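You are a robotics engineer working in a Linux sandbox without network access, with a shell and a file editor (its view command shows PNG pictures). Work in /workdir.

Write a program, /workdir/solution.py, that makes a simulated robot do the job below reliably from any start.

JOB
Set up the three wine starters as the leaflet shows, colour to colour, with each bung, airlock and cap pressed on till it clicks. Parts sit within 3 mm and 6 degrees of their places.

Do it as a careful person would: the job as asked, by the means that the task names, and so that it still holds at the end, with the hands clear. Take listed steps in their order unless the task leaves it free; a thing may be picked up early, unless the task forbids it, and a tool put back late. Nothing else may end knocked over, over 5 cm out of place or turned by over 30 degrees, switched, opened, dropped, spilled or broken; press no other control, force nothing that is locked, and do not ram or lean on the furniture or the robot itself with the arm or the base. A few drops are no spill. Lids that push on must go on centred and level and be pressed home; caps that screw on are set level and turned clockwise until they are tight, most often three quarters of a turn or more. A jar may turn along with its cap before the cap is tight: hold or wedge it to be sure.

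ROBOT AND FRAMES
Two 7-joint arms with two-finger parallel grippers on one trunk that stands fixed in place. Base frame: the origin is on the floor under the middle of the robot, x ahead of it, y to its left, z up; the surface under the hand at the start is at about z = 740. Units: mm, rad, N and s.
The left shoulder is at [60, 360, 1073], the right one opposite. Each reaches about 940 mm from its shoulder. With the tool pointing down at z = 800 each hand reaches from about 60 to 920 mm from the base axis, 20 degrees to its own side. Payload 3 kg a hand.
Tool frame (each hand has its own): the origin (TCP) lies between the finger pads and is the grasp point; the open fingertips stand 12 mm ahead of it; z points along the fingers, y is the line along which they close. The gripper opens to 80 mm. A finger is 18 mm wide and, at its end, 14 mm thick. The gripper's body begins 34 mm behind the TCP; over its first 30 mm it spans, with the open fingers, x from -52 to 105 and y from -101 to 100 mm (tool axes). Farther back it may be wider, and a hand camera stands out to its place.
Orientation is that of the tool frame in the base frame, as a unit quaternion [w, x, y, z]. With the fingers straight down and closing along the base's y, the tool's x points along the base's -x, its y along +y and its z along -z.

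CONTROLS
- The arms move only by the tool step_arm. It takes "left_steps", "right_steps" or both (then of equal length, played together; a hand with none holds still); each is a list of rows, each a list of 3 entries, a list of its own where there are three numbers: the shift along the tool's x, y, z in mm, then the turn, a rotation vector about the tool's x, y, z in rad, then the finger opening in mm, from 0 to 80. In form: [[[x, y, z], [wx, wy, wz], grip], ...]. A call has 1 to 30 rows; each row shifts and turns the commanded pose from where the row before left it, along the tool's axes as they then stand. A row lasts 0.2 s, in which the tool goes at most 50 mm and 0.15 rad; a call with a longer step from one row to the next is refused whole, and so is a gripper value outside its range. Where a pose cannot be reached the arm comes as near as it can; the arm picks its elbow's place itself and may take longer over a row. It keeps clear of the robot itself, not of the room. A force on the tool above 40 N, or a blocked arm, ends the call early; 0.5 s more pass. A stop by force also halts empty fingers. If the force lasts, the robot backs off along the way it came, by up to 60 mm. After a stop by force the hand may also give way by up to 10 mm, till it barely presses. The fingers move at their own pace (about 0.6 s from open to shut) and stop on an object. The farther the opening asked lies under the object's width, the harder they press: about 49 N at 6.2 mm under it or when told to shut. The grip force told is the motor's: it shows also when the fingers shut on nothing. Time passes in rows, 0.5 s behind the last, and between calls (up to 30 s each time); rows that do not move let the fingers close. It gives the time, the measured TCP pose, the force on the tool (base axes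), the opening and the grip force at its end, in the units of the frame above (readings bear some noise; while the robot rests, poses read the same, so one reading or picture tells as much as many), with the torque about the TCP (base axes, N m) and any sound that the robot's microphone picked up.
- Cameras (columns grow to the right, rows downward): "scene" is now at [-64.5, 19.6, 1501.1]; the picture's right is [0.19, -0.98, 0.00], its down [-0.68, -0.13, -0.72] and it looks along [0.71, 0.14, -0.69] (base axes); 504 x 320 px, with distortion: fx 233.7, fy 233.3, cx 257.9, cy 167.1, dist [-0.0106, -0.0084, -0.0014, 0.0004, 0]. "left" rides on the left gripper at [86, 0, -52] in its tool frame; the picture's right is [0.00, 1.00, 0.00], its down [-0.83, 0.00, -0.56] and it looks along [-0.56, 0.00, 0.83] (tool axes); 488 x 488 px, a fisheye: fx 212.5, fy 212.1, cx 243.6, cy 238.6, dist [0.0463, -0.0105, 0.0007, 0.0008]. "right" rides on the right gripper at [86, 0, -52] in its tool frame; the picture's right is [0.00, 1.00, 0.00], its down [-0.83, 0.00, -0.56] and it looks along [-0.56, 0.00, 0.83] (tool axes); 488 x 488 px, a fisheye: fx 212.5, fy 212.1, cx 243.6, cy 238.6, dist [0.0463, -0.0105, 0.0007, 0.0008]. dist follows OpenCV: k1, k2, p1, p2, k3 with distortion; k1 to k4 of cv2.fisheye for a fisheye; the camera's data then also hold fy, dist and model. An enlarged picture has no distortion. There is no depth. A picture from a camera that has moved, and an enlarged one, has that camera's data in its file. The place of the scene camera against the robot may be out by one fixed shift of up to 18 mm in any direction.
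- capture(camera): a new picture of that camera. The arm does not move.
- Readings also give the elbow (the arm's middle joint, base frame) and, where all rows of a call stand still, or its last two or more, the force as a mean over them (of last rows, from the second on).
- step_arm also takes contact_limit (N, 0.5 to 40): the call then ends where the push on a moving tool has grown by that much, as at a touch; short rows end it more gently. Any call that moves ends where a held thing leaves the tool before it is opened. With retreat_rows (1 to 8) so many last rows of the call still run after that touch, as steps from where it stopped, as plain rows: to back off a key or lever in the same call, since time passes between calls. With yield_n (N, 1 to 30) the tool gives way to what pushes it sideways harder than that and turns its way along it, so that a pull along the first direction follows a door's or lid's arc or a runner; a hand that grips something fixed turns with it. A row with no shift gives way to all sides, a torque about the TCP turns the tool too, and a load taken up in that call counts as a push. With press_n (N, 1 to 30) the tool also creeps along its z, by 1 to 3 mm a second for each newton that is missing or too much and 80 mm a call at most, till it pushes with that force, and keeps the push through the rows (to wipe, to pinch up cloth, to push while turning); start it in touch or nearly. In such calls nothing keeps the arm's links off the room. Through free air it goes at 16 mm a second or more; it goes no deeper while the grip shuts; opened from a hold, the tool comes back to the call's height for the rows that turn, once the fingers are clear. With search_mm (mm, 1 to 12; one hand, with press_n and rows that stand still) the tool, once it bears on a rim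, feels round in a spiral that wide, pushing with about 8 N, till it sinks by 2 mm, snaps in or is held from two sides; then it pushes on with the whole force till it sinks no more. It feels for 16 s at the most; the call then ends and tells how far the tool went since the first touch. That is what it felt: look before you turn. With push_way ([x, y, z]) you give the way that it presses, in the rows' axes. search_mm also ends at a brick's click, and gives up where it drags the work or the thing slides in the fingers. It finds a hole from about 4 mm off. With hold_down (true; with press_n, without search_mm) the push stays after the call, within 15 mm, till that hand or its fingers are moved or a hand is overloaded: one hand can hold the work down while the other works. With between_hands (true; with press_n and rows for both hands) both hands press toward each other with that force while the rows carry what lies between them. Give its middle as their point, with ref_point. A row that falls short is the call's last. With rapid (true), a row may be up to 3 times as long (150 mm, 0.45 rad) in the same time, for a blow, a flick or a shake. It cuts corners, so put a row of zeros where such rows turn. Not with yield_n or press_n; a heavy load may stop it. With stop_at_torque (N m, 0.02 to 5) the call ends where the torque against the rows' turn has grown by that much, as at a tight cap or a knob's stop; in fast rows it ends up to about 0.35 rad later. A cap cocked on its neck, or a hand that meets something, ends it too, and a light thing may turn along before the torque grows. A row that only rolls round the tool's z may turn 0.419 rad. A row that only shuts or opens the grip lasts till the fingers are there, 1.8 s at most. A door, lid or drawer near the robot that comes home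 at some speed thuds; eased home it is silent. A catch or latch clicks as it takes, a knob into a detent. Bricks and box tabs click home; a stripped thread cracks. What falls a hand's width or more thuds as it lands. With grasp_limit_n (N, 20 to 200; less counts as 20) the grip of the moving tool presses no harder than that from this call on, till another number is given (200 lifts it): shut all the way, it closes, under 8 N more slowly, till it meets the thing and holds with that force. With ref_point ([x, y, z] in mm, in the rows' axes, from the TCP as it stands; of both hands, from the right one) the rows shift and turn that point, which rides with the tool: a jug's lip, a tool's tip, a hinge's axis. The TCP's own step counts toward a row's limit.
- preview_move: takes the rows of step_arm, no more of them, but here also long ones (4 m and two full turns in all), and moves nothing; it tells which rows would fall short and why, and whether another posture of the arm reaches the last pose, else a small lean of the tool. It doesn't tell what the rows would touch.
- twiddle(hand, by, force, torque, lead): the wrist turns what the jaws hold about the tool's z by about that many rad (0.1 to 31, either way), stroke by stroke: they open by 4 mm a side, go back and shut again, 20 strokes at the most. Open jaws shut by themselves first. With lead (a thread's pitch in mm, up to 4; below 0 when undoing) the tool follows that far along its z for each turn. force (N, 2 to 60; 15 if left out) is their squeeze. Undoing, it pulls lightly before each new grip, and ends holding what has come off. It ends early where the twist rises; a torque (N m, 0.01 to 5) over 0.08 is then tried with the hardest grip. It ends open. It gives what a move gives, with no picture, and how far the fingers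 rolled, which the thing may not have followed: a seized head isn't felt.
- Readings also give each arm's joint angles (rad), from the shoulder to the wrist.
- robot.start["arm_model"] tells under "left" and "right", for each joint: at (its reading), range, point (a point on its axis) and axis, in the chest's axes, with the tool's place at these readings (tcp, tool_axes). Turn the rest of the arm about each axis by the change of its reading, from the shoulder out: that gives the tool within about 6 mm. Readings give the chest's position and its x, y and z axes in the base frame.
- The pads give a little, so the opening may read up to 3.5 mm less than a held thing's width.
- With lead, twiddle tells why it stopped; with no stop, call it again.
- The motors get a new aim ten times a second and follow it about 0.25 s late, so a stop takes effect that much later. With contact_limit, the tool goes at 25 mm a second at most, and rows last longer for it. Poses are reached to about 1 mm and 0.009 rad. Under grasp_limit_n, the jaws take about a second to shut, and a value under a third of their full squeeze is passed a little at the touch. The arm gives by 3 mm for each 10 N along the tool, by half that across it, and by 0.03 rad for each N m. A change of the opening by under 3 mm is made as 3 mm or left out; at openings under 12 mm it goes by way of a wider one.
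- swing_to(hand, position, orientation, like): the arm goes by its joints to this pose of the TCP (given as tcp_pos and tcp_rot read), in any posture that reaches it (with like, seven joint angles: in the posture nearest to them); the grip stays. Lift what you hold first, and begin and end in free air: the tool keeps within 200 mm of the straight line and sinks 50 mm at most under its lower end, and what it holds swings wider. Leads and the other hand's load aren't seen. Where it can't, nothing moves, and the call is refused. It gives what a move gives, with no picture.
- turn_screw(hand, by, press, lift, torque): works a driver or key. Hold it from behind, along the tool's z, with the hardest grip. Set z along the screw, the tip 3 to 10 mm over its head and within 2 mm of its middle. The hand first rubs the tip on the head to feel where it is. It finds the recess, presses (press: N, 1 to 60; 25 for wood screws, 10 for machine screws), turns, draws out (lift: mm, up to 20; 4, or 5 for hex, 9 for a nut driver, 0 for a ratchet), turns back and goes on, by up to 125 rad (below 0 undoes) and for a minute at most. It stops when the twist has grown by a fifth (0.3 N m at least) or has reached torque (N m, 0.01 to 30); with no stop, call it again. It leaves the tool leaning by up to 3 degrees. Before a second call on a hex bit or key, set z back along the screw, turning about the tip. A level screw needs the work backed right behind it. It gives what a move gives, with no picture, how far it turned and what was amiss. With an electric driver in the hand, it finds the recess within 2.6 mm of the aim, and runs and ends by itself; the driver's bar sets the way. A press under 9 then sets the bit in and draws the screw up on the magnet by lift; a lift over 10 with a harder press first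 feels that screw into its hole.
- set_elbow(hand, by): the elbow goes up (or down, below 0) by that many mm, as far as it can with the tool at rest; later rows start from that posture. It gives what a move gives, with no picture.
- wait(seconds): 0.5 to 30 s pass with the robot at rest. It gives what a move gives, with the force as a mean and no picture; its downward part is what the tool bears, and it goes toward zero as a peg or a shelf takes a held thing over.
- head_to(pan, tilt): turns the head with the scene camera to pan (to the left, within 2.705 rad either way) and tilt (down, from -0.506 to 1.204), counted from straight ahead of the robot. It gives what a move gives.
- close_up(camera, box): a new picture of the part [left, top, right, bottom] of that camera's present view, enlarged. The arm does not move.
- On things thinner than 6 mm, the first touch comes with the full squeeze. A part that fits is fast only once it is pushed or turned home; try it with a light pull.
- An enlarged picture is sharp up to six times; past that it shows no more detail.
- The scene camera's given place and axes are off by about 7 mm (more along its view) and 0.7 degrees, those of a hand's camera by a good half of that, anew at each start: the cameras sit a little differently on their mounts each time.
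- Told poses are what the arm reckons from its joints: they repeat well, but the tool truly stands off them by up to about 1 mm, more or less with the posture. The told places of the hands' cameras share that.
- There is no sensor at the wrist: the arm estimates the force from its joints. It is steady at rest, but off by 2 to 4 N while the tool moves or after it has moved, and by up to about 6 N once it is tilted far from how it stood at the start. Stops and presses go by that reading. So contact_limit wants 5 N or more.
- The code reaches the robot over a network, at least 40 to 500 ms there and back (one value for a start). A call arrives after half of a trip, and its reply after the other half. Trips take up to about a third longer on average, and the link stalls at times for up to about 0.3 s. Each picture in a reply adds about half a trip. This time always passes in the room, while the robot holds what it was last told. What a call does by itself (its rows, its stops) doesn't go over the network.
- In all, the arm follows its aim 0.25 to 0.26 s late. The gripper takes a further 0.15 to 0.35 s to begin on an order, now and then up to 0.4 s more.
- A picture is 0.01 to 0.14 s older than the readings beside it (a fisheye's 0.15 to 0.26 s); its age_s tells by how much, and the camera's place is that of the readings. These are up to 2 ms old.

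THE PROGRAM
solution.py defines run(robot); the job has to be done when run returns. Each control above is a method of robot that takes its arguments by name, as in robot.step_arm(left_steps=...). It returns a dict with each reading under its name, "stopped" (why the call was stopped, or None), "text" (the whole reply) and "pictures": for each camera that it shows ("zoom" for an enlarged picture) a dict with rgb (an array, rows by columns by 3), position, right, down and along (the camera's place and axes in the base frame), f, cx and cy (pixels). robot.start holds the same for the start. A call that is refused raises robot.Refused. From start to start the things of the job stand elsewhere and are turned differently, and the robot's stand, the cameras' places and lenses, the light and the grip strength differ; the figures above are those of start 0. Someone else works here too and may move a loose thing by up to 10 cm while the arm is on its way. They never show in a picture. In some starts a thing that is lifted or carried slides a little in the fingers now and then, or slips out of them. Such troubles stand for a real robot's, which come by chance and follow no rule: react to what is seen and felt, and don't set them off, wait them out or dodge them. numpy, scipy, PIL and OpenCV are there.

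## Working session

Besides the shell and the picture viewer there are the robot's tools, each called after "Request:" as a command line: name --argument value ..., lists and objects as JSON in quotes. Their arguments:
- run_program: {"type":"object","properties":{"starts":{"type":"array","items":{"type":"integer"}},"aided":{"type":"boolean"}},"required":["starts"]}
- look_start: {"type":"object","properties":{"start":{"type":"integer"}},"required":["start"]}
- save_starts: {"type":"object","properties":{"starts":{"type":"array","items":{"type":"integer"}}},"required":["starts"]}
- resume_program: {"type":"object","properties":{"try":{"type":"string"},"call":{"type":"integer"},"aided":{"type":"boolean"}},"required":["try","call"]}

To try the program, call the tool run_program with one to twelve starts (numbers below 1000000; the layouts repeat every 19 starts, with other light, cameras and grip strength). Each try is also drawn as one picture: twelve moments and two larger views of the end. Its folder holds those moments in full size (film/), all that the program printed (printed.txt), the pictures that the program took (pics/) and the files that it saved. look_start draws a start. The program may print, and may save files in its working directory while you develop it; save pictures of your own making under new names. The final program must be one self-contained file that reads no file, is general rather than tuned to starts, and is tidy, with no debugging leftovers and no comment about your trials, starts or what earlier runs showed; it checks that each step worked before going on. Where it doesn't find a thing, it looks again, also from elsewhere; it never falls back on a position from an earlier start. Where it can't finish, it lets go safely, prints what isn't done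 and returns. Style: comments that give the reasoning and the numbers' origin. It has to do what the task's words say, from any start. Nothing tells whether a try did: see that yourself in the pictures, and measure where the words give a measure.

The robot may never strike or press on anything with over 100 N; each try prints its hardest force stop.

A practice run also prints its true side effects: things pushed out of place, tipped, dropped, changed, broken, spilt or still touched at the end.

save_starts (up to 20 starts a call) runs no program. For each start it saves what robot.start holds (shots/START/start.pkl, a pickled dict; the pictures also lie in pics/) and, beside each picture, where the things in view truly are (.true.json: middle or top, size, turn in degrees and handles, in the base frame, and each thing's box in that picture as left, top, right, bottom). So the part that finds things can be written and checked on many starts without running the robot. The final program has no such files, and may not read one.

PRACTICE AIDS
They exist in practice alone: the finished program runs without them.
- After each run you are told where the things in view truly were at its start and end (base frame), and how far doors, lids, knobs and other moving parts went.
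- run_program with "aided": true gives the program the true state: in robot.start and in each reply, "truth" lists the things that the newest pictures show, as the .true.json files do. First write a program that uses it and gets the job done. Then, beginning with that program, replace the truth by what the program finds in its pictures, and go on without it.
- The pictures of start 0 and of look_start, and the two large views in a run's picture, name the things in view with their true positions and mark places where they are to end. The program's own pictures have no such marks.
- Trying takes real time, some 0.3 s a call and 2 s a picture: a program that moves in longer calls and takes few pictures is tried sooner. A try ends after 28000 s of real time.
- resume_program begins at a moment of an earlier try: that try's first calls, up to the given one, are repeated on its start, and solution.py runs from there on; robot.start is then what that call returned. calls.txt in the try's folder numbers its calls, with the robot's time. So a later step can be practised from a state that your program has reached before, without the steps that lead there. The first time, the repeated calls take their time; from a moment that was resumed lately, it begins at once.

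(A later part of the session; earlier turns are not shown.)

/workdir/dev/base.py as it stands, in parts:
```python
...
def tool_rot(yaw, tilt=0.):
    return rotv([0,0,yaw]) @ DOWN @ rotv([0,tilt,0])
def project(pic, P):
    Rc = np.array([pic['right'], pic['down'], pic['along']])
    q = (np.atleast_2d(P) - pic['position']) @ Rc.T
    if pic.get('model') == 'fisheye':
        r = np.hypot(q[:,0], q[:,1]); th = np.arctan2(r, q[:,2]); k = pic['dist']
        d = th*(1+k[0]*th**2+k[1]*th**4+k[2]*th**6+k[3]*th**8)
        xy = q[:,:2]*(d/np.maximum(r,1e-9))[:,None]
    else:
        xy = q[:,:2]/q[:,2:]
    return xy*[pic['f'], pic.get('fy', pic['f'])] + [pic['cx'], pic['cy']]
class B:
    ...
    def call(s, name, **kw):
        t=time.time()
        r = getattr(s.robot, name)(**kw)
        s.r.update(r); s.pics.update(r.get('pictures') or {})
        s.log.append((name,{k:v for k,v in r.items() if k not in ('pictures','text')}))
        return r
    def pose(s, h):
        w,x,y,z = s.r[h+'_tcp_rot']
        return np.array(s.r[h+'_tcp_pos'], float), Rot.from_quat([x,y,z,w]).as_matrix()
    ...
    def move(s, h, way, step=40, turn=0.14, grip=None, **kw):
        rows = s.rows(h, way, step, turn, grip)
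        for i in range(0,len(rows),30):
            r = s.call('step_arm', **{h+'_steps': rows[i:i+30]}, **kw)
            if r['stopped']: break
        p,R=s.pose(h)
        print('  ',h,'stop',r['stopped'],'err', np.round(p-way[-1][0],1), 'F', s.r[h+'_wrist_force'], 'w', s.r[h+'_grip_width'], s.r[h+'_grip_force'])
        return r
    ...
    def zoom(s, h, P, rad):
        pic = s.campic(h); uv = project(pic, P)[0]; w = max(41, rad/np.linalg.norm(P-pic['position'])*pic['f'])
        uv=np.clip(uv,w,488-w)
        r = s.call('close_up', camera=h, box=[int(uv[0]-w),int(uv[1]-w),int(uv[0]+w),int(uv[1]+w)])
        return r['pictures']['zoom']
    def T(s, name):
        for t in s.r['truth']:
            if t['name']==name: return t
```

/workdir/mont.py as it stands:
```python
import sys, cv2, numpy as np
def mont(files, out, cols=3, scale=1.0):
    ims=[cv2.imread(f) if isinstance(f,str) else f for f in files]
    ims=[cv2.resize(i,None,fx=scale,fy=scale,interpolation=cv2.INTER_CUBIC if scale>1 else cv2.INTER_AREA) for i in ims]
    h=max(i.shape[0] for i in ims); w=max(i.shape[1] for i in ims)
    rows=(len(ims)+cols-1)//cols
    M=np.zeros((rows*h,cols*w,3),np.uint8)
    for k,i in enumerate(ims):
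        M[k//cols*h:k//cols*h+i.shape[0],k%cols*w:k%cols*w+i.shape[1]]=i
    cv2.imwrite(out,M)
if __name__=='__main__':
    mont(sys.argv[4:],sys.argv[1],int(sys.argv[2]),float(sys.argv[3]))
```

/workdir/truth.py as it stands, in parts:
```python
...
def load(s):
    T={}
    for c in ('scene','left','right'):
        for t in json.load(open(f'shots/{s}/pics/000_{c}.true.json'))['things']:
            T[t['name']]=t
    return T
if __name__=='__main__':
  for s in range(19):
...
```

View /workdir/runs/006_start0/film.png

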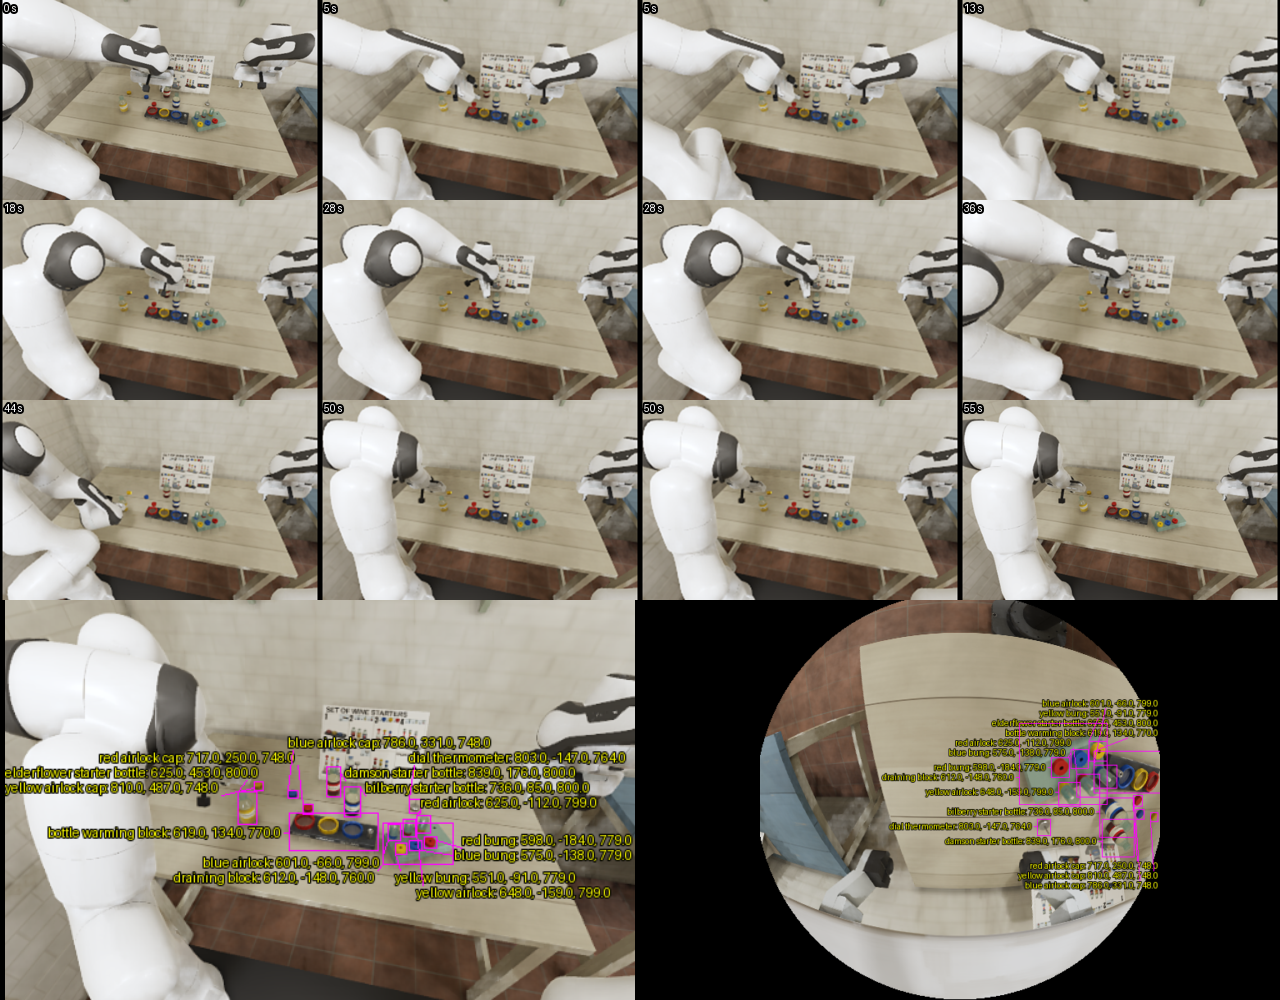

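```bash
cd /workdir; cat > dev/io_.py <<'EOF'
import json, cv2, numpy as np, glob
def loadpic(path):
    path=path.replace('.png','').replace('.json','')
    d=json.load(open(path+'.json'))
    for k in ('position','right','down','along','dist'):
        if k in d: d[k]=np.array(d[k],float)
    d['rgb']=cv2.imread(path+'.png')[:,:,::-1].copy()
    return d
EOF
cat > dev/m1.py <<'EOF'
import sys; sys.path[:0]=['dev','.']
from base import *; from io_ import *; from mont import mont
# rectified side views: project onto the vertical plane through the axis that faces the camera, with a mm grid
def side(pic,P,zr=(735,865),w=45,s=7,grid=True):
    d=np.array(P[:2])-pic['position'][:2]; d/=np.linalg.norm(d); u=np.array([d[1],-d[0],0])
    a,z=np.meshgrid(np.arange(-w,w,1/s),np.arange(zr[1],zr[0],-1/s))
    X=np.array([P[0],P[1],0])+a[...,None]*u+z[...,None]*np.array([0,0,1.])
    uv=project(pic,X.reshape(-1,3)).reshape(*a.shape,2).astype(np.float32)
    im=cv2.remap(pic['rgb'],uv[...,0],uv[...,1],cv2.INTER_CUBIC)[:,:,::-1].copy()
    im=np.clip(im*1.4,0,255).astype(np.uint8)
    for zz in range(int(np.ceil(zr[0]/10)*10),zr[1],10):
        y=int((zr[1]-zz)*s); cv2.line(im,(0,y),(im.shape[1],y),(255,0,255),1); cv2.putText(im,str(zz),(2,y-2),0,.45,(0,0,0),1)
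    for aa in range(-40,41,10):
        x=int((aa+w)*s); cv2.line(im,(x,0),(x,im.shape[0]),(255,0,255),1)
    return im
if __name__=='__main__':
    d='runs/006_start0/pics/'
    c,s=np.cos(np.radians(-93)),np.sin(np.radians(-93))
    blk=lambda a,b:[619+a*c-b*s,134+a*s+b*c]
    mont([side(loadpic(d+'032_zoom'),[625,453]),side(loadpic(d+'029_zoom'),[736,85]),side(loadpic(d+'028_zoom'),blk(125,-18))],'/tmp/m.png',3,1)
EOF
python3 dev/m1.py
```

```text
(no output)
```

View /tmp/m.png

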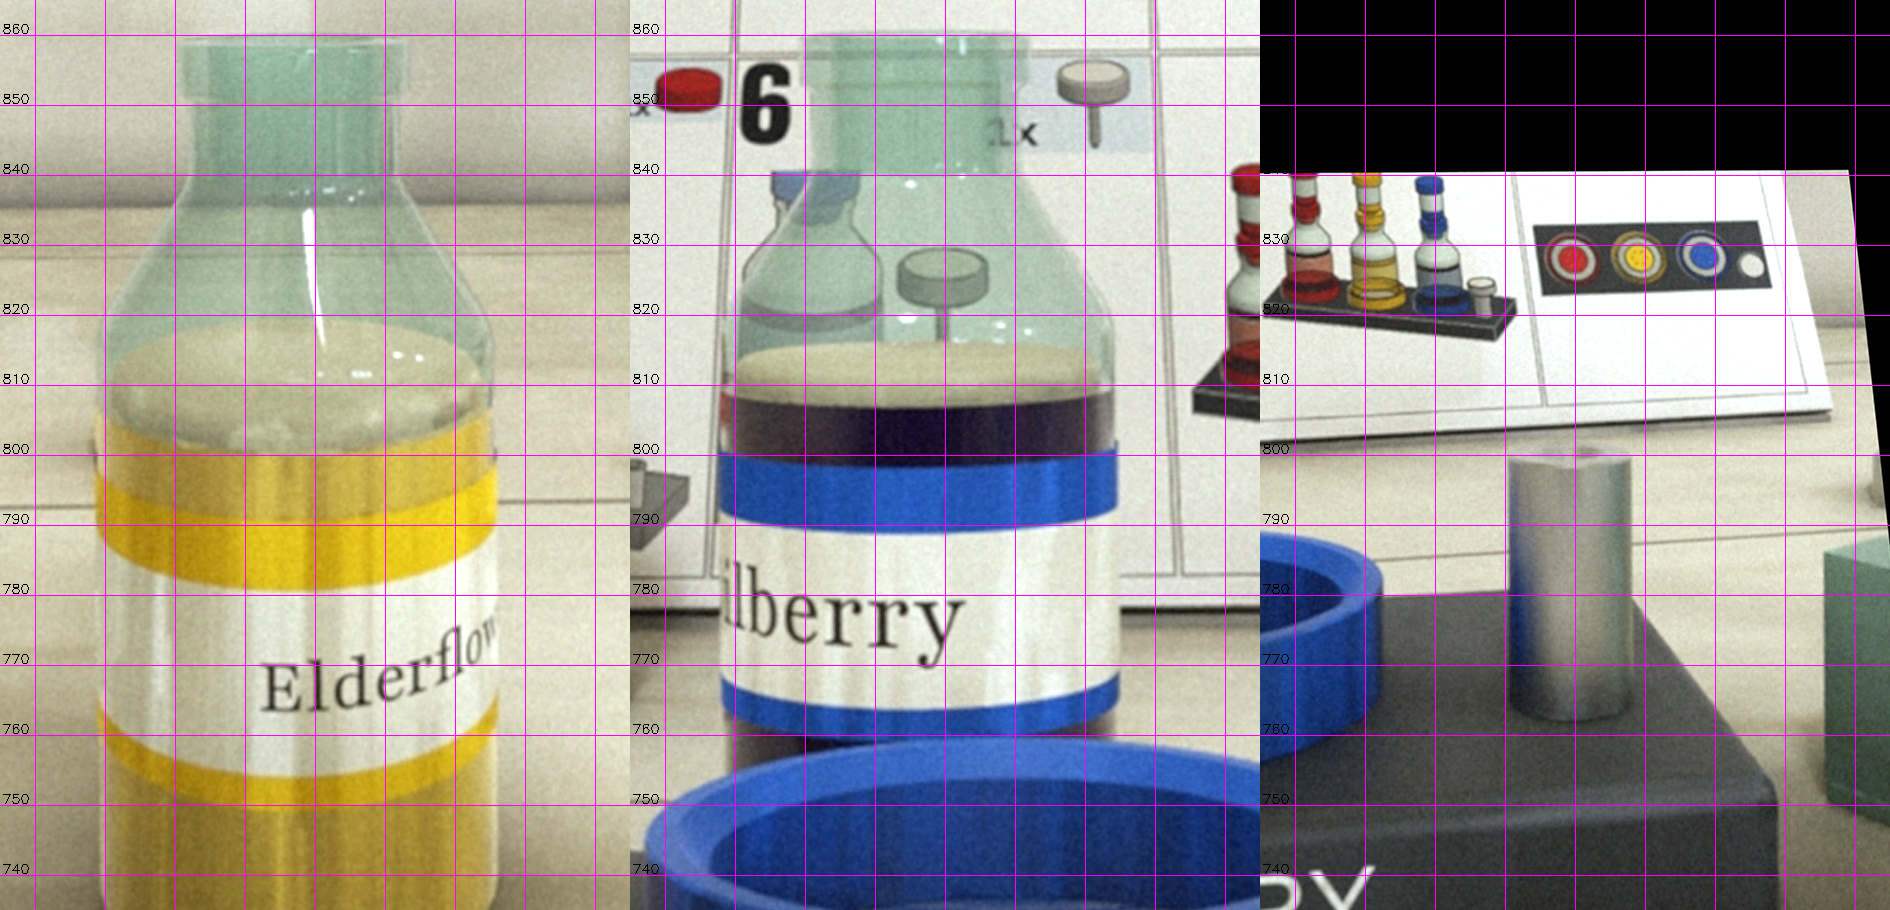

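```bash
cd /workdir; cat > dev/vis0.py <<'EOF'
import numpy as np, cv2
from scipy.spatial.transform import Rotation
from scipy.ndimage import gaussian_filter1d
UP = np.array([0., 0., 1.])
def rot(v): return Rotation.from_rotvec(v).as_matrix()
def unit(v):
    v=np.asarray(v,float); return v/np.maximum(np.linalg.norm(v,axis=-1,keepdims=True),1e-9)
def across(axis):
    u=unit(np.cross(axis,[1.,0,0] if abs(axis[0])<.8 else [0,1.,0])); return u,np.cross(axis,u)
TABLE_RGB=np.array([180.,168.,140.])
class View:
    def __init__(s,pic,gain=np.ones(3),mount=np.zeros(6)):
        s.told=np.array(pic['position'],float), Rotation.from_matrix(np.array([pic['right'],pic['down'],pic['along']]).T).as_matrix()
        s.f=np.array([pic['f'],pic.get('fy',pic['f'])]); s.c=np.array([pic['cx'],pic['cy']])
        s.k=np.array(pic['dist']) if pic.get('model')=='fisheye' else None
        s.rgb=cv2.GaussianBlur(pic['rgb'].astype(np.float32),(0,0),.7)*gain.astype(np.float32)
        s.size=np.array(s.rgb.shape[1::-1]); s.remount(mount)
    def remount(s,m):
        s.C=s.told[0]+s.told[1]@m[:3]; s.R=s.told[1]@rot(m[3:])
    def project(s,P):
        q=(P-s.C)@s.R
        if s.k is None: return q[...,:2]/np.maximum(q[...,2:],1e-3)*s.f+s.c
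        r=np.maximum(np.hypot(q[...,0],q[...,1]),1e-9); a=np.arctan2(r,q[...,2])
        return q[...,:2]*(a*np.polyval([*s.k[::-1],1],a*a)/r)[...,None]*s.f+s.c
    def rays(s,uv):
        xy=(uv-s.c)/s.f
        if s.k is None: return unit(np.concatenate([xy,np.ones_like(xy[...,:1])],-1))@s.R.T
        d=np.maximum(np.linalg.norm(xy,axis=-1,keepdims=True),1e-9); a=d
        for _ in range(4): a=d/np.polyval([*s.k[::-1],1],a*a)
        return np.concatenate([xy/d*np.sin(a),np.cos(a)],-1)@s.R.T
    def sample(s,uv,img=None):
        uv=uv.astype(np.float32)
        return cv2.remap(s.rgb if img is None else img,uv[...,0],uv[...,1],cv2.INTER_LINEAR,borderMode=cv2.BORDER_REPLICATE)
def chroma(rgb,colour):
    r,g,b=rgb[...,0],rgb[...,1],rgb[...,2]
    if colour=='red': lin=r-np.maximum(g,b); lo,hi=.3,.55
    elif colour=='blue': lin=np.minimum(b-r,1.6*(b-g)); lo,hi=.3,.55
    else: lin=np.minimum(r,1.25*g)-b; lo,hi=.45,.7
    return lin,np.clip((lin/(rgb.max(-1)+8)-lo)/(hi-lo),0,1)
def cast(profile,p,axis,C,D):
    """distance and segment index of the first hit"""
    r0,z0,r1,z1=(profile[:,i][:,None] for i in range(4))
    o=C-p; oz=o@axis; dz=D@axis
    A=1-dz*dz; B=D@o-oz*dz; Cc=o@o-oz*oz
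    flat=np.abs(z1-z0)<1e-6; k=(r1-r0)/np.where(flat,1,z1-z0); m=r0+k*(oz-z0)
    a=A-k*k*dz*dz; b=B-k*m*dz; c=Cc-m*m
    with np.errstate(all='ignore'):
        root=np.sqrt(b*b-a*c); best=np.full(a.shape,np.inf)
        for t in ((-b-root)/a,(-b+root)/a):
            z=oz+t*dz; ok=~flat&(t>0)&((z-z0)*(z-z1)<=0); best=np.where(ok&(t<best),t,best)
        t=(z0-oz)/dz; rr=np.sqrt(A*t*t+2*B*t+Cc)
        best=np.where(flat&(t>0)&((rr-r0)*(rr-r1)<=0),t,best)
    return best.min(0),best.argmin(0)
def prof(*pts):
    seg=np.array([[*a[:2],*b[:2]] for a,b in zip(pts,pts[1:])],float); return seg,np.array([b[2] for b in pts[1:]])
def outline(shape,p,axis,view,n=72):
    seg,lab=shape; u,v=across(axis); P=[];T=[]
    for r,z in {(r,z) for s_ in seg for r,z in (s_[:2],s_[2:]) if r>0}:
        a=np.linspace(0,2*np.pi,max(12,int(r*3.5)),endpoint=False)[:,None]
        P.append(p+z*axis+r*(np.cos(a)*u+np.sin(a)*v)); T.append(-np.sin(a)*u+np.cos(a)*v)
    o=view.C-p; oz=o@axis; e=o-oz*axis; d=np.linalg.norm(e); e=e/max(d,1e-9); w=np.cross(axis,e)
    for r0,z0,r1,z1 in seg:
        if abs(z1-z0)<1.5: continue
        c=(r0+(r1-r0)/(z1-z0)*(oz-z0))/max(d,1e-9)
        if abs(c)>=1: continue
        k=max(1,int(abs(z1-z0)/1.8)); t=((np.arange(k)+.5)/k)[:,None]
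        for sgn in (1,-1):
            rad=c*e+sgn*np.sqrt(1-c*c)*w; A=p+z0*axis+r0*rad; B=p+z1*axis+r1*rad
            P.append(A+t*(B-A)); T.append(np.tile(unit(B-A),(k,1)))
    P=np.vstack(P);T=np.vstack(T); uv=view.project(P); t=unit(view.project(P+.1*T)-uv); N=np.c_[-t[:,1],t[:,0]]
    L=[]
    for sgn in (-1,1):
        dist,i=cast(seg,p,axis,view.C,view.rays(uv+sgn*.05*N)); L.append(np.where(np.isfinite(dist),lab[i],'-'))
    a,b=L; flip=b=='c'; N[flip]*=-1; other=np.where(flip,a,b)
    keep=((a=='c')!=(b=='c'))&(other!='?')&(uv>3).all(1)&(uv<view.size-4).all(1)
    return P[keep],N[keep]
def edges(view,P,N,colour,reach):
    uv=view.project(P); s=np.arange(-reach-3,reach+3.01,.5)
    rgb=view.sample(uv[:,None]+s[None,:,None]*N[:,None]); lin,mem=chroma(rgb,colour)
    g=-gaussian_filter1d(lin,1.5,axis=1,order=1)[:,6:-6]; step=(mem[:,:-12]-mem[:,12:])
    sc=g*np.clip(step,0,1); i=np.clip(sc.argmax(1),1,sc.shape[1]-2); k=np.arange(len(P))
    a,b,c=g[k,i-1],g[k,i],g[k,i+1]; d=s[6:-6][i]+np.clip(.25*(a-c)/np.minimum(a-2*b+c,-1e-6),-.5,.5)
    return uv+d[:,None]*N,(step[k,i]>.5)&(b>1)
def draw(view,P,ok=None,im=None,s=2):
    if im is None: im=cv2.resize(np.clip(view.rgb[:,:,::-1],0,255).astype(np.uint8),None,fx=s,fy=s,interpolation=cv2.INTER_CUBIC)
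    for i,q in enumerate(view.project(P)):
        cv2.circle(im,(int((q[0]+.5)*s*4),int((q[1]+.5)*s*4)),4,(0,255,0) if ok is None or ok[i] else (255,0,255),-1,shift=2)
    return im
EOF
cat > dev/m2.py <<'EOF'
import sys; sys.path[:0]=['dev','.']
from vis0 import *; from io_ import *; from mont import mont
from scipy.optimize import least_squares
files=['runs/006_start0/pics/%03d_zoom'%i for i in (14,17,21,24,28,29)]+['runs/005_start0/pics/026_zoom']
pics=[loadpic(f) for f in files]
gain=TABLE_RGB/np.median(pics[0]['rgb'][:150].reshape(-1,3),0); print(gain)
V=[View(p,gain) for p in pics]
# mount(6), x,y,yaw, pitch, ro, ri, zb, zt, chamfer, zfloor, per-view shift
x=np.r_[np.zeros(6),621,154,np.radians(-93),80,36,30,764,778,2,764,np.zeros(3*len(V))]
def model(x):
    ro,ri,zb,zt,ch,zf=x[10:16]
    sh=prof((45,zb),(ro,zb,'w'),(ro,zt,'c'),(ri+ch,zt,'c'),(ri,zt-ch,'c'),(ri,zf,'c'),(0,zf,'w'))
    d=np.array([np.cos(x[8]),np.sin(x[8]),0]); return sh,[np.array([x[6],x[7],0])+d*x[9]*k for k in (-1,0,1)]
def setv(x):
    for i,v in enumerate(V): v.remount(x[:6]); v.C=v.C+x[16+3*i:19+3*i]
for it,reach in enumerate((25,15,10,6,4,3,3)):
    setv(x); sh,cs=model(x); obs=[]
    for vi,v in enumerate(V):
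        for ci,(c,col) in enumerate(zip(cs,('red','yellow','blue'))):
            P,N=outline(sh,c,UP,v)
            if not len(P): continue
            q,ok=edges(v,P,N,col,reach); L=P-c; r=np.hypot(L[:,0],L[:,1])
            tab=np.array([[x[10],x[12]],[x[10],x[13]],[x[11]+x[14],x[13]],[x[11],x[13]-x[14]],[x[11],x[15]]])
            dd=np.hypot(r[:,None]-tab[:,0],L[:,2:]-tab[:,1]); ok&=dd.min(1)<.01
            obs.append((vi,ci,L[ok]*[1,1,0]/r[ok,None],dd.argmin(1)[ok],N[ok],q[ok],P,ok))
    def res(x):
        setv(x); sh,cs=model(x); tab=np.array([[x[10],x[12]],[x[10],x[13]],[x[11]+x[14],x[13]],[x[11],x[13]-x[14]],[x[11],x[15]]]); out=[]
        for vi,ci,e,k,N,q,_,_ in obs:
            P=cs[ci]+e*tab[k,:1]+UP*tab[k,1:]; out.append(((V[vi].project(P)-q)*N).sum(1))
        return np.concatenate(out+[x[:3]/3,x[3:6]/.007,x[16:]/.2,[(x[14]-2)/2]])
    r=least_squares(res,x,loss='cauchy',f_scale=max(.5,reach/6),x_scale=np.r_[1,1,1,.003,.003,.003,1,1,.003,np.ones(len(x)-9)],max_nfev=15); x=r.x
    print(reach,len(r.fun),np.median(np.abs(r.fun)).round(2),x[:16].round(3).tolist())
print(x[16:].round(2).reshape(-1,3))
setv(x); ims=[None]*len(V)
for vi,ci,e,k,N,q,P,ok in obs: ims[vi]=draw(V[vi],P,ok,ims[vi])
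mont(ims[:6],'/tmp/m.png',3,.66)
EOF
python3 dev/m2.py
```

```text
[1.01123596 0.95454545 0.88607595]
25 3141 0.5 [-3.051, -2.517, 7.951, 0.001, 0.005, 0.003, 620.151, 153.208, -1.607, 84.432, 34.306, 28.996, 760.371, 775.621, 2.642, 760.341]
15 3007 0.38 [-2.276, -0.76, 4.358, 0.001, 0.002, 0.004, 620.325, 153.377, -1.61, 84.908, 34.775, 29.361, 762.239, 777.817, 2.716, 762.461]
10 3020 0.32 [-2.018, -0.326, 3.839, 0.001, 0.001, 0.004, 620.394, 153.404, -1.61, 84.936, 34.841, 29.301, 762.63, 778.154, 2.728, 762.836]
6 3014 0.25 [-1.662, 0.423, 2.966, 0.002, -0.001, 0.006, 620.516, 153.448, -1.612, 85.005, 34.937, 29.216, 763.246, 778.755, 2.845, 763.507]
4 3037 0.23 [-1.622, 0.537, 3.36, 0.003, -0.001, 0.006, 620.539, 153.426, -1.612, 84.892, 34.937, 29.112, 763.238, 778.679, 2.888, 763.475]
3 3024 0.21 [-1.744, 0.669, 4.101, 0.003, -0.0, 0.005, 620.571, 153.258, -1.612, 84.667, 34.869, 29.003, 763.323, 778.7, 2.906, 763.599]
3 3023 0.21 [-1.795, 0.613, 4.361, 0.003, -0.0, 0.005, 620.563, 153.236, -1.611, 84.614, 34.848, 28.981, 763.243, 778.601, 2.922, 763.513]
[[ 0.06  0.12  0.23]
 [-0.01 -0.36 -0.04]
 [ 0.    0.01 -0.02]
 [-0.03  0.    0.28]
 [ 0.01 -0.18  0.01]
 [-0.    0.05 -0.04]
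 [-0.53 -0.03  1.04]]
```

View /tmp/m.png

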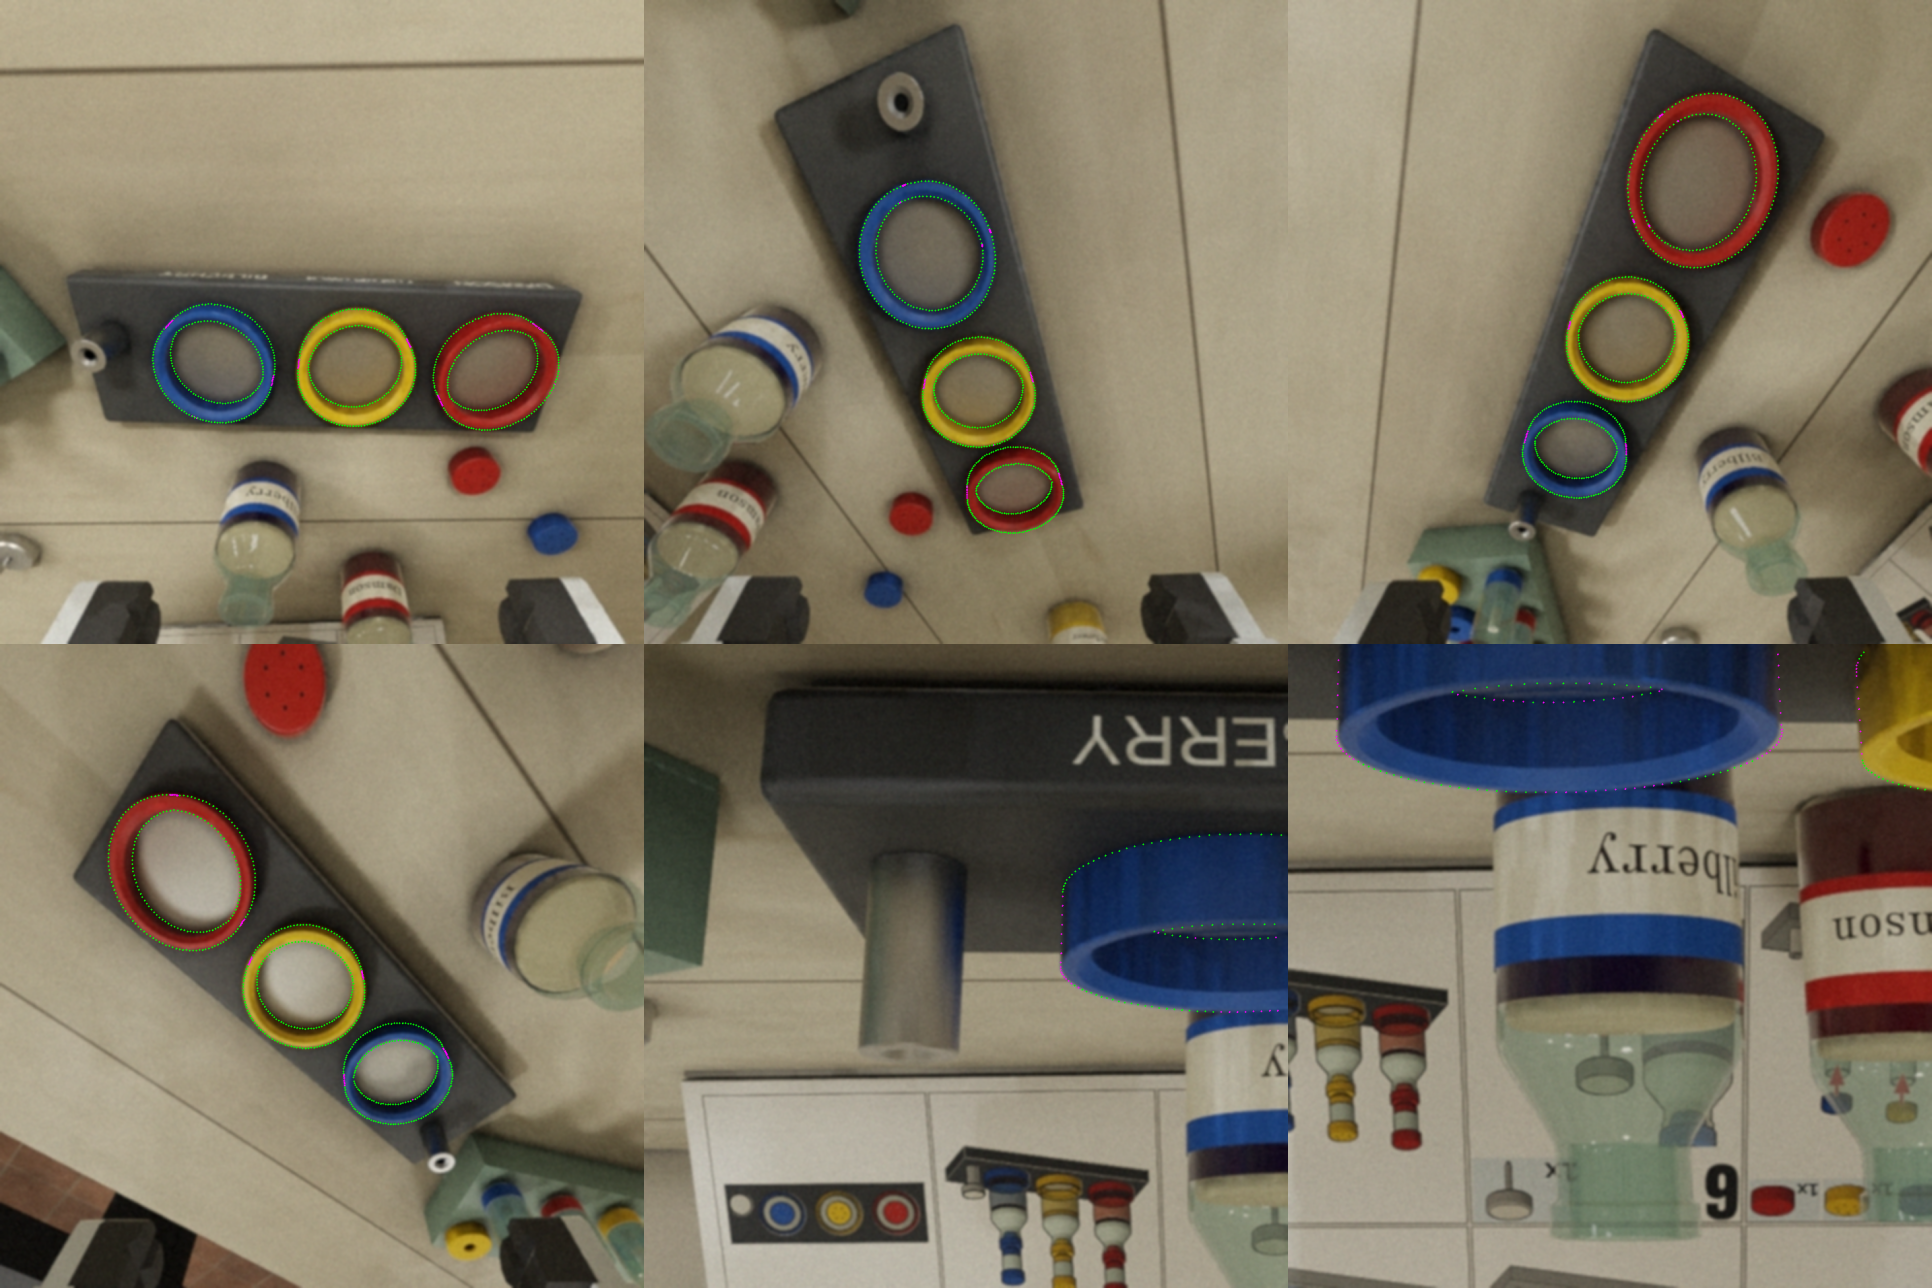

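```bash
cd /workdir; cat >> dev/base.py <<'EOF'
    def extra(s,r):
        return {k:v for k,v in r.items() if k not in ('truth','time','stopped','text','pictures') and not k.startswith(('left_','right_','chest','head','left joints','right joints'))}
    def creep(s,h,d,n,lim=33):
        for i in range(n):
            p,R=s.pose(h)
            r=s.call('step_arm',**{h+'_steps':[[(R.T@[0,0,-d]).tolist(),[0,0,0],s.grip[h]]]})
            print('     creep',r[h+'_tcp_pos'],r[h+'_wrist_force'],r[h+'_grip_width'],r['stopped'],s.extra(r))
            if r['stopped'] or abs(r[h+'_wrist_force'][2])>lim: break
    def rep(s,h,r):
        print('     ',r['time'],r[h+'_tcp_pos'],r[h+'_wrist_force'],r[h+'_grip_width'],r['stopped'],s.extra(r))
    def tr(s,*names):
        for n in names:
            t=s.T(n); print('   T',n,t and (t['centre'],t['tilt'],t['foot_top_z']))
EOF
cat > dev/e3.py <<'EOF'
def run(robot):
    b=B(robot); T={t['name']:np.array(t['centre']) for t in robot.start['truth']}
    Z=lambda P,z: np.array([P[0],P[1],z]); ring=[620.4,153.6]
    h='left'; R=tool_rot(0); P=T['elderflower starter bottle']
    b.move(h,[(Z(P,1000),R),(Z(P,900),R)],grip=60); b.zoom(h,Z(P,800),70)
    b.move(h,[(Z(P,848),R)]); b.zoom(h,Z(P,810),70)
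    b.move(h,[(Z(P,848),R)],grip=0)
    b.move(h,[(Z(P,910),R)]); b.zoom(h,Z(P,870),70); b.tr('elderflower starter bottle'); b.rep(h,b.call('wait',seconds=1))
    b.move(h,[(Z(ring,910),R),(Z(ring,900),R)]); b.zoom(h,Z(ring,830),90)
    b.rep(h,b.move(h,[(Z(ring,865),R)],step=5,contact_limit=6))
    b.move(h,[b.pose(h)],grip=60); b.move(h,[(Z(ring,940),R)]); b.zoom(h,Z(ring,830),70); b.tr('elderflower starter bottle')
    b.move(h,[(Z(ring,1000),R),([500,450,1050],R)])
    h='right'; P=T['yellow bung']; R=tool_rot(np.radians(27-35),-0.44); back=-R[:,2]
    G=Z(P,797)+back*0
    b.move(h,[(Z(P,1000),tool_rot(0)),(G+[0,0,70],R)],grip=46); b.zoom(h,Z(P,790),50)
    b.rep(h,b.move(h,[(G,R)],step=5,contact_limit=6)); b.zoom(h,Z(P,790),40)
    b.move(h,[(G,R)],grip=0)
    b.move(h,[(G+[0,0,50],R)]); b.zoom(h,Z(P,835),35); b.tr('yellow bung')
    R2=tool_rot(np.radians(0),-0.44)
    b.move(h,[(G+[0,0,150],R),(Z(ring,950),R2),(Z(ring,925),R2)]); b.zoom(h,Z(ring,890),55); b.tr('yellow bung')
    b.rep(h,b.move(h,[(Z(ring,895),R2)],step=3,contact_limit=5))
    b.creep(h,1.5,12)
    b.zoom(h,Z(ring,880),55); b.tr('yellow bung','elderflower starter bottle')
    b.move(h,[b.pose(h)],grip=50); b.move(h,[(Z(ring,950),R2)]); b.zoom(h,Z(ring,880),55); b.tr('yellow bung','elderflower starter bottle')
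    P=T['yellow airlock']; R=tool_rot(np.radians(27+90))
    b.move(h,[(Z(ring,1000),R2),(Z(P,1000),R),(Z(P,880),R)],grip=46); b.zoom(h,Z(P,810),50)
    b.rep(h,b.move(h,[(Z(P,824),R)],step=5,contact_limit=6))
    b.move(h,[(Z(P,824),R)],grip=0)
    b.move(h,[(Z(P,900),R)]); b.zoom(h,Z(P,875),50); b.tr('yellow airlock')
    R=tool_rot(0)
    b.move(h,[(Z(P,1000),R),(Z(ring,1000),R),(Z(ring,975),R)]); b.zoom(h,Z(ring,925),70); b.tr('yellow airlock')
    b.rep(h,b.move(h,[(Z(ring,935),R)],step=3,contact_limit=5))
    b.creep(h,1.5,12)
    b.zoom(h,Z(ring,915),70); b.tr('yellow airlock','yellow bung')
    b.move(h,[b.pose(h)],grip=50); b.move(h,[(Z(ring,1000),R)]); b.zoom(h,Z(ring,915),55); b.tr('yellow airlock','yellow bung')
    b.move(h,[([500,-350,1050],R)])
    h='left'; P=T['yellow airlock cap']; R=tool_rot(0)
    b.move(h,[(Z(P,1000),R),(Z(P,810),R)],grip=56); b.zoom(h,Z(P,750),40)
    b.rep(h,b.move(h,[(Z(P,755),R)],step=5,contact_limit=6))
    b.move(h,[(Z(P,755),R)],grip=0)
    b.move(h,[(Z(P,800),R)]); b.zoom(h,Z(P,793),35); b.tr('yellow airlock cap')
    b.move(h,[(Z(P,1000),R),(Z(ring,1000),R),(Z(ring,985),R)]); b.zoom(h,Z(ring,950),60); b.tr('yellow airlock cap')
    b.rep(h,b.move(h,[(Z(ring,945),R)],step=3,contact_limit=5))
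    b.creep(h,1.5,12)
    b.zoom(h,Z(ring,935),60); b.tr('yellow airlock cap','yellow airlock')
    b.move(h,[b.pose(h)],grip=56); b.move(h,[(Z(ring,1010),R)]); b.zoom(h,Z(ring,925),55); b.tr('yellow airlock cap','yellow airlock')
    b.call('close_up',camera='scene',box=[215,130,295,190])
    pickle.dump(b.log,open('log.pkl','wb'))
EOF
cat dev/base.py dev/e3.py > solution.py
```

```text
(no output)
```

Request:
run_program --starts '[0]' --aided true

```text
start 0: the program ran to its end; ended at 134 s after 93 calls; force stops 0; side effects: none; picture: runs/007_start0/film.png
truly, at the start (base frame, mm): bottle warming block middle [619.0, 134.0, 770.0], turned -93.0 degrees; damson starter bottle middle [839.0, 176.0, 800.0], turned -88.0 degrees; elderflower starter bottle middle [625.0, 453.0, 800.0], turned -47.0 degrees; bilberry starter bottle middle [736.0, 85.0, 800.0], turned 55.0 degrees; dial thermometer middle [803.0, -147.0, 764.0], turned -101.0 degrees; red bung middle [598.0, -184.0, 779.0], turned -63.0 degrees; red airlock middle [625.0, -112.0, 799.0], turned -63.0 degrees; red airlock cap middle [717.0, 250.0, 748.0], turned -77.0 degrees; yellow bung middle [551.0, -91.0, 779.0], turned -63.0 degrees; yellow airlock middle [648.0, -159.0, 799.0], turned -63.0 degrees; yellow airlock cap middle [810.0, 487.0, 748.0], turned 164.0 degrees; blue bung middle [575.0, -138.0, 779.0], turned -63.0 degrees; blue airlock middle [601.0, -66.0, 799.0], turned -63.0 degrees; blue airlock cap middle [786.0, 331.0, 748.0], turned -72.0 degrees; draining block middle [612.0, -148.0, 760.0], turned -63.0 degrees
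truly, at the end (base frame, mm): bottle warming block middle [619.0, 134.0, 770.0], turned -93.0 degrees; damson starter bottle middle [839.0, 176.0, 800.0], turned -88.0 degrees; elderflower starter bottle middle [620.0, 153.0, 824.0], turned -45.0 degrees; bilberry starter bottle middle [736.0, 85.0, 800.0], turned 55.0 degrees; dial thermometer middle [803.0, -147.0, 764.0], turned -101.0 degrees; red bung middle [598.0, -184.0, 779.0], turned -63.0 degrees; red airlock middle [625.0, -112.0, 799.0], turned -63.0 degrees; red airlock cap middle [717.0, 250.0, 748.0], turned -77.0 degrees; yellow bung middle [620.0, 153.0, 884.0], turned -54.0 degrees; yellow airlock middle [620.0, 153.0, 916.0], turned 179.0 degrees; yellow airlock cap middle [620.0, 153.0, 952.0], turned 163.0 degrees; blue bung middle [575.0, -138.0, 779.0], turned -63.0 degrees; blue airlock middle [601.0, -66.0, 799.0], turned -63.0 degrees; blue airlock cap middle [786.0, 331.0, 748.0], turned -72.0 degrees; draining block middle [611.0, -148.0, 760.0], turned -63.0 degrees; leaflet middle [1014.0, 48.0, 873.0], turned -87.0 degrees
 [877.0, 955.0])
   T yellow bung ([620.0, 152.0, 884.0], 0, [870.0, 897.0])
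   right stop None err [-1.8  1.1 -1.3] F [1.0, 1.1, 0.4] w 50.1 0.1
   left stop None err [-1.  -0.5  0.8] F [0.1, 0.1, -0.8] w 56.0 0.0
   left stop None err [ 0.4 -0.5 -1.6] F [1.2, -0.5, 0.2] w 56.0 0.1
      105.9 [810.4, 486.5, 753.4] [1.2, -0.5, 0.2] 56.0 None {}
   left stop None err [ 0.6  0.  -0.1] F [1.0, -0.6, -0.7] w 36.1 48.8
   left stop None err [-1.   0.  -0.6] F [0.3, 0.1, -0.4] w 36.1 48.7
   T yellow airlock cap ([810.0, 487.0, 794.0], 1, [785.0, 802.0])
   left stop None err [ 0.8 -1.9 -1.1] F [-0.4, -0.9, 0.4] w 36.1 48.9
   T yellow airlock cap ([621.0, 152.0, 977.0], 0, [969.0, 985.0])
   left stop stopped in row 10 (left hand): the force on the tool changed by as much as was asked; the commanded pose now lies on the row's line, as far along as the tool got err [ 0.4 -0.6 15.3] F [-0.6, -0.7, 0.4] w 36.1 48.7
      117.2 [620.8, 153.0, 960.3] [-0.6, -0.7, 0.4] 36.1 stopped in row 10 (left hand): the force on the tool changed by as much as was asked; the commanded pose now lies on the row's line, as far along as the tool got {'stopped in row 10 (left hand)': "the force on the tool changed by as much as was asked; the commanded pose now lies on the row's line, as far along as the tool got"}
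     creep [620.9, 153.2, 960.3] [-1.1, -1.6, 4.1] 36.1 None {}
     creep [621.0, 153.0, 960.2] [-1.4, -0.5, 6.0] 36.1 None {}
     creep [621.1, 153.2, 960.2] [-1.8, -1.6, 7.9] 36.1 None {}
     creep [621.4, 153.0, 960.3] [-2.4, -1.1, 11.6] 36.1 None {}
     creep [621.1, 152.9, 960.2] [-2.2, -1.2, 12.4] 36.1 None {}
     creep [621.3, 152.8, 960.1] [-2.5, -0.9, 15.6] 36.1 None {}
     creep [621.4, 152.6, 960.0] [-2.8, -0.7, 17.5] 36.1 None {}
     creep [621.4, 152.6, 958.9] [-3.6, -0.4, 19.9] 36.1 None {'heard': 'snap'}
     creep [621.8, 152.3, 959.0] [-3.9, -0.1, 21.5] 36.1 None {}
     creep [622.5, 152.3, 959.0] [-4.0, 0.1, 25.3] 36.1 None {}
     creep [622.1, 152.6, 958.8] [-3.9, 0.0, 26.3] 36.1 None {}
     creep [622.6, 152.7, 958.7] [-4.5, -0.2, 29.9] 36.1 None {}
   T yellow airlock cap ([622.0, 153.0, 952.0], 1, [944.0, 961.0])
   T yellow airlock ([622.0, 153.0, 916.0], 1, [877.0, 955.0])
   left stop None err [0.8 0.2 0.2] F [-0.8, -0.6, -1.0] w 56.0 0.0
   left stop None err [ -2.3   0.1 -16. ] F [-0.2, 0.5, -0.5] w 56.0 0.0
   T yellow airlock cap ([620.0, 153.0, 952.0], 0, [944.0, 960.0])
   T yellow airlock ([620.0, 153.0, 916.0], 0, [877.0, 955.0])
```

```bash
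cd /workdir; d=$(ls -d runs/* | tail -1); grep -v "^   [lr].*stop None err" $d/printed.txt | head -c 5000; ls $d/pics/*zoom.png | xargs -n1 basename | tr '\n' ' '; python3 mont.py /tmp/m.png 6 0.66 $(ls $d/pics/*zoom.png)
```

```text
   T elderflower starter bottle ([623.0, 454.0, 854.0], 0, [794.0, 914.0])
      10.4 [623.9, 453.3, 905.6] [1.7, -0.2, -3.4] 31.9 None {}
   left stop stopped in row 8 (left hand): the force on the tool changed by as much as was asked; the commanded pose now lies on the row's line, as far along as the tool got err [ 0.6  0.3 10.7] F [0.6, -2.4, -3.5] w 31.9 48.9
      16.1 [621.0, 153.9, 875.7] [0.6, -2.4, -3.5] 31.9 stopped in row 8 (left hand): the force on the tool changed by as much as was asked; the commanded pose now lies on the row's line, as far along as the tool got {'stopped in row 8 (left hand)': "the force on the tool changed by as much as was asked; the commanded pose now lies on the row's line, as far along as the tool got"}
   T elderflower starter bottle ([621.0, 153.0, 824.0], 0, [764.0, 884.0])
      29.2 [551.2, -90.2, 796.2] [0.0, -0.3, 0.6] 45.9 None {}
   T yellow bung ([551.0, -92.0, 829.0], 0, [816.0, 843.0])
   T yellow bung ([619.0, 153.0, 908.0], 0, [894.0, 921.0])
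   right stop stopped in row 10 (right hand): the force on the tool changed by as much as was asked; the commanded pose now lies on the row's line, as far along as the tool got err [-0.3 -0.3  7.8] F [-0.3, -1.1, 0.7] w 34.7 49.3
      39.1 [620.1, 153.3, 902.8] [-0.3, -1.1, 0.7] 34.7 stopped in row 10 (right hand): the force on the tool changed by as much as was asked; the commanded pose now lies on the row's line, as far along as the tool got {'stopped in row 10 (right hand)': "the force on the tool changed by as much as was asked; the commanded pose now lies on the row's line, as far along as the tool got"}
     creep [620.2, 153.2, 902.8] [0.1, -1.3, 2.5] 34.7 None {}
     creep [620.2, 153.4, 902.7] [-0.2, -1.7, 5.7] 34.7 None {}
     creep [620.2, 153.4, 902.7] [-0.5, -1.0, 7.3] 34.7 None {}
     creep [620.4, 153.4, 902.6] [-0.7, -1.6, 9.9] 34.7 None {}
     creep [620.6, 153.6, 902.6] [-0.9, -1.9, 11.6] 34.7 None {}
     creep [620.6, 153.8, 902.5] [-1.9, -3.2, 14.9] 34.7 None {}
     creep [620.9, 154.1, 902.4] [-2.3, -3.9, 16.5] 34.7 None {}
     creep [620.6, 154.5, 901.6] [-3.0, -4.7, 18.3] 34.7 None {'heard': 'snap'}
     creep [620.6, 154.7, 901.6] [-2.9, -5.3, 19.6] 34.7 None {}
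     creep [620.6, 154.6, 901.6] [-3.5, -4.9, 22.1] 34.7 None {}
     creep [620.7, 154.9, 901.7] [-4.0, -6.1, 24.8] 34.7 None {}
     creep [620.7, 154.8, 901.7] [-4.7, -6.0, 27.1] 34.7 None {}
   T yellow bung ([621.0, 154.0, 884.0], 0, [870.0, 897.0])
   T elderflower starter bottle ([621.0, 154.0, 824.0], 0, [764.0, 884.0])
   T yellow bung ([621.0, 153.0, 884.0], 0, [870.0, 897.0])
   T elderflower starter bottle ([621.0, 153.0, 824.0], 0, [764.0, 884.0])
      64.4 [648.5, -159.2, 823.1] [-0.6, 1.5, 1.4] 45.6 None {}
   T yellow airlock ([647.0, -158.0, 875.0], 0, [836.0, 914.0])
   T yellow airlock ([622.0, 153.0, 950.0], 0, [911.0, 990.0])
   right stop stopped in row 13 (right hand): the force on the tool changed by as much as was asked; the commanded pose now lies on the row's line, as far along as the tool got err [0.3 0.  7.8] F [-1.7, 0.9, 1.5] w 30.0 49.5
      77.1 [620.7, 153.6, 942.8] [-1.7, 0.9, 1.5] 30.0 stopped in row 13 (right hand): the force on the tool changed by as much as was asked; the commanded pose now lies on the row's line, as far along as the tool got {'stopped in row 13 (right hand)': "the force on the tool changed by as much as was asked; the commanded pose now lies on the row's line, as far along as the tool got"}
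     creep [620.6, 153.5, 942.7] [-2.3, 1.1, 3.8] 30.0 None {}
     creep [620.6, 153.6, 942.7] [-2.4, 0.8, 5.0] 30.0 None {}
     creep [620.7, 153.4, 942.7] [-2.6, 1.1, 6.2] 30.0 None {}
     creep [621.0, 153.8, 942.7] [-3.0, -0.1, 9.5] 30.0 None {}
     creep [621.2, 153.8, 942.6] [-3.6, 0.3, 11.1] 30.0 None {}
     creep [620.9, 153.6, 942.5] [-3.2, -0.4, 13.4] 30.0 None {}
     creep [621.6, 154.2, 942.6] [-3.6, -1.6, 16.4] 30.0 None {}
     creep [621.5, 154.1, 942.4] [-3.9, -1.7, 18.4] 30.0 None {}
     creep [621.1, 153.7, 941.5] [-3.7, -1.8, 18.9] 30.0 None {'heard': 'snap'}
     creep [621.4, 153.9, 941.5] [-4.1, -1.8, 22.6] 30.0 None {}
     creep [621.5, 153.9, 941.5] [-4.2, -2.0, 23.8] 30.0 None {}
     creep [622.0, 154.2, 941.6] [-4.5, -2.3, 26.6] 30.0 None {}
   T yellow airlock ([623.0, 154.0, 916.0], 1, [877.0, 956.0])
   T yellow bung ([622.0, 153.0, 884.0], 1, [870.0, 898.0])
   T yellow airlock ([620.0, 152.0, 916.0], 0, [877.0, 955.0])
   T yellow bung ([620.0, 152.0, 884.0], 0, [870.0, 897.0])
      105.9 [810.4, 486.5, 753.4] [1.2, -0.5, 0.2] 56.0 None {}
   T yellow airlock cap ([810.0, 487.0, 794.0], 1, [785.0, 802.0])
   T yellow airlock cap ([621.0, 152.0, 977.0], 0, [969.0, 985.0])
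   left stop stopped in row 10 (left hand): the force on the tool changed by as much as was asked; the commanded pose now lies on the row's line, as far along as the tool got err [ 0.4 -0.6 15.3] F [-0.6, -0.7, 0.4] w 36.1 48.7
      117.2 [620.8, 153.0, 960.3] [-0.6, -0.7, 0.4]002_zoom.png 004_zoom.png 008_zoom.png 012_zoom.png 017_zoom.png 021_zoom.png 023_zoom.png 027_zoom.png 029_zoom.png 046_zoom.png 050_zoom.png 053_zoom.png 058_zoom.png 061_zoom.png 078_zoom.png 081_zoom.png 085_zoom.png 090_zoom.png 093_zoom.png 109_zoom.png 112_zoom.png 113_zoom.png 
```

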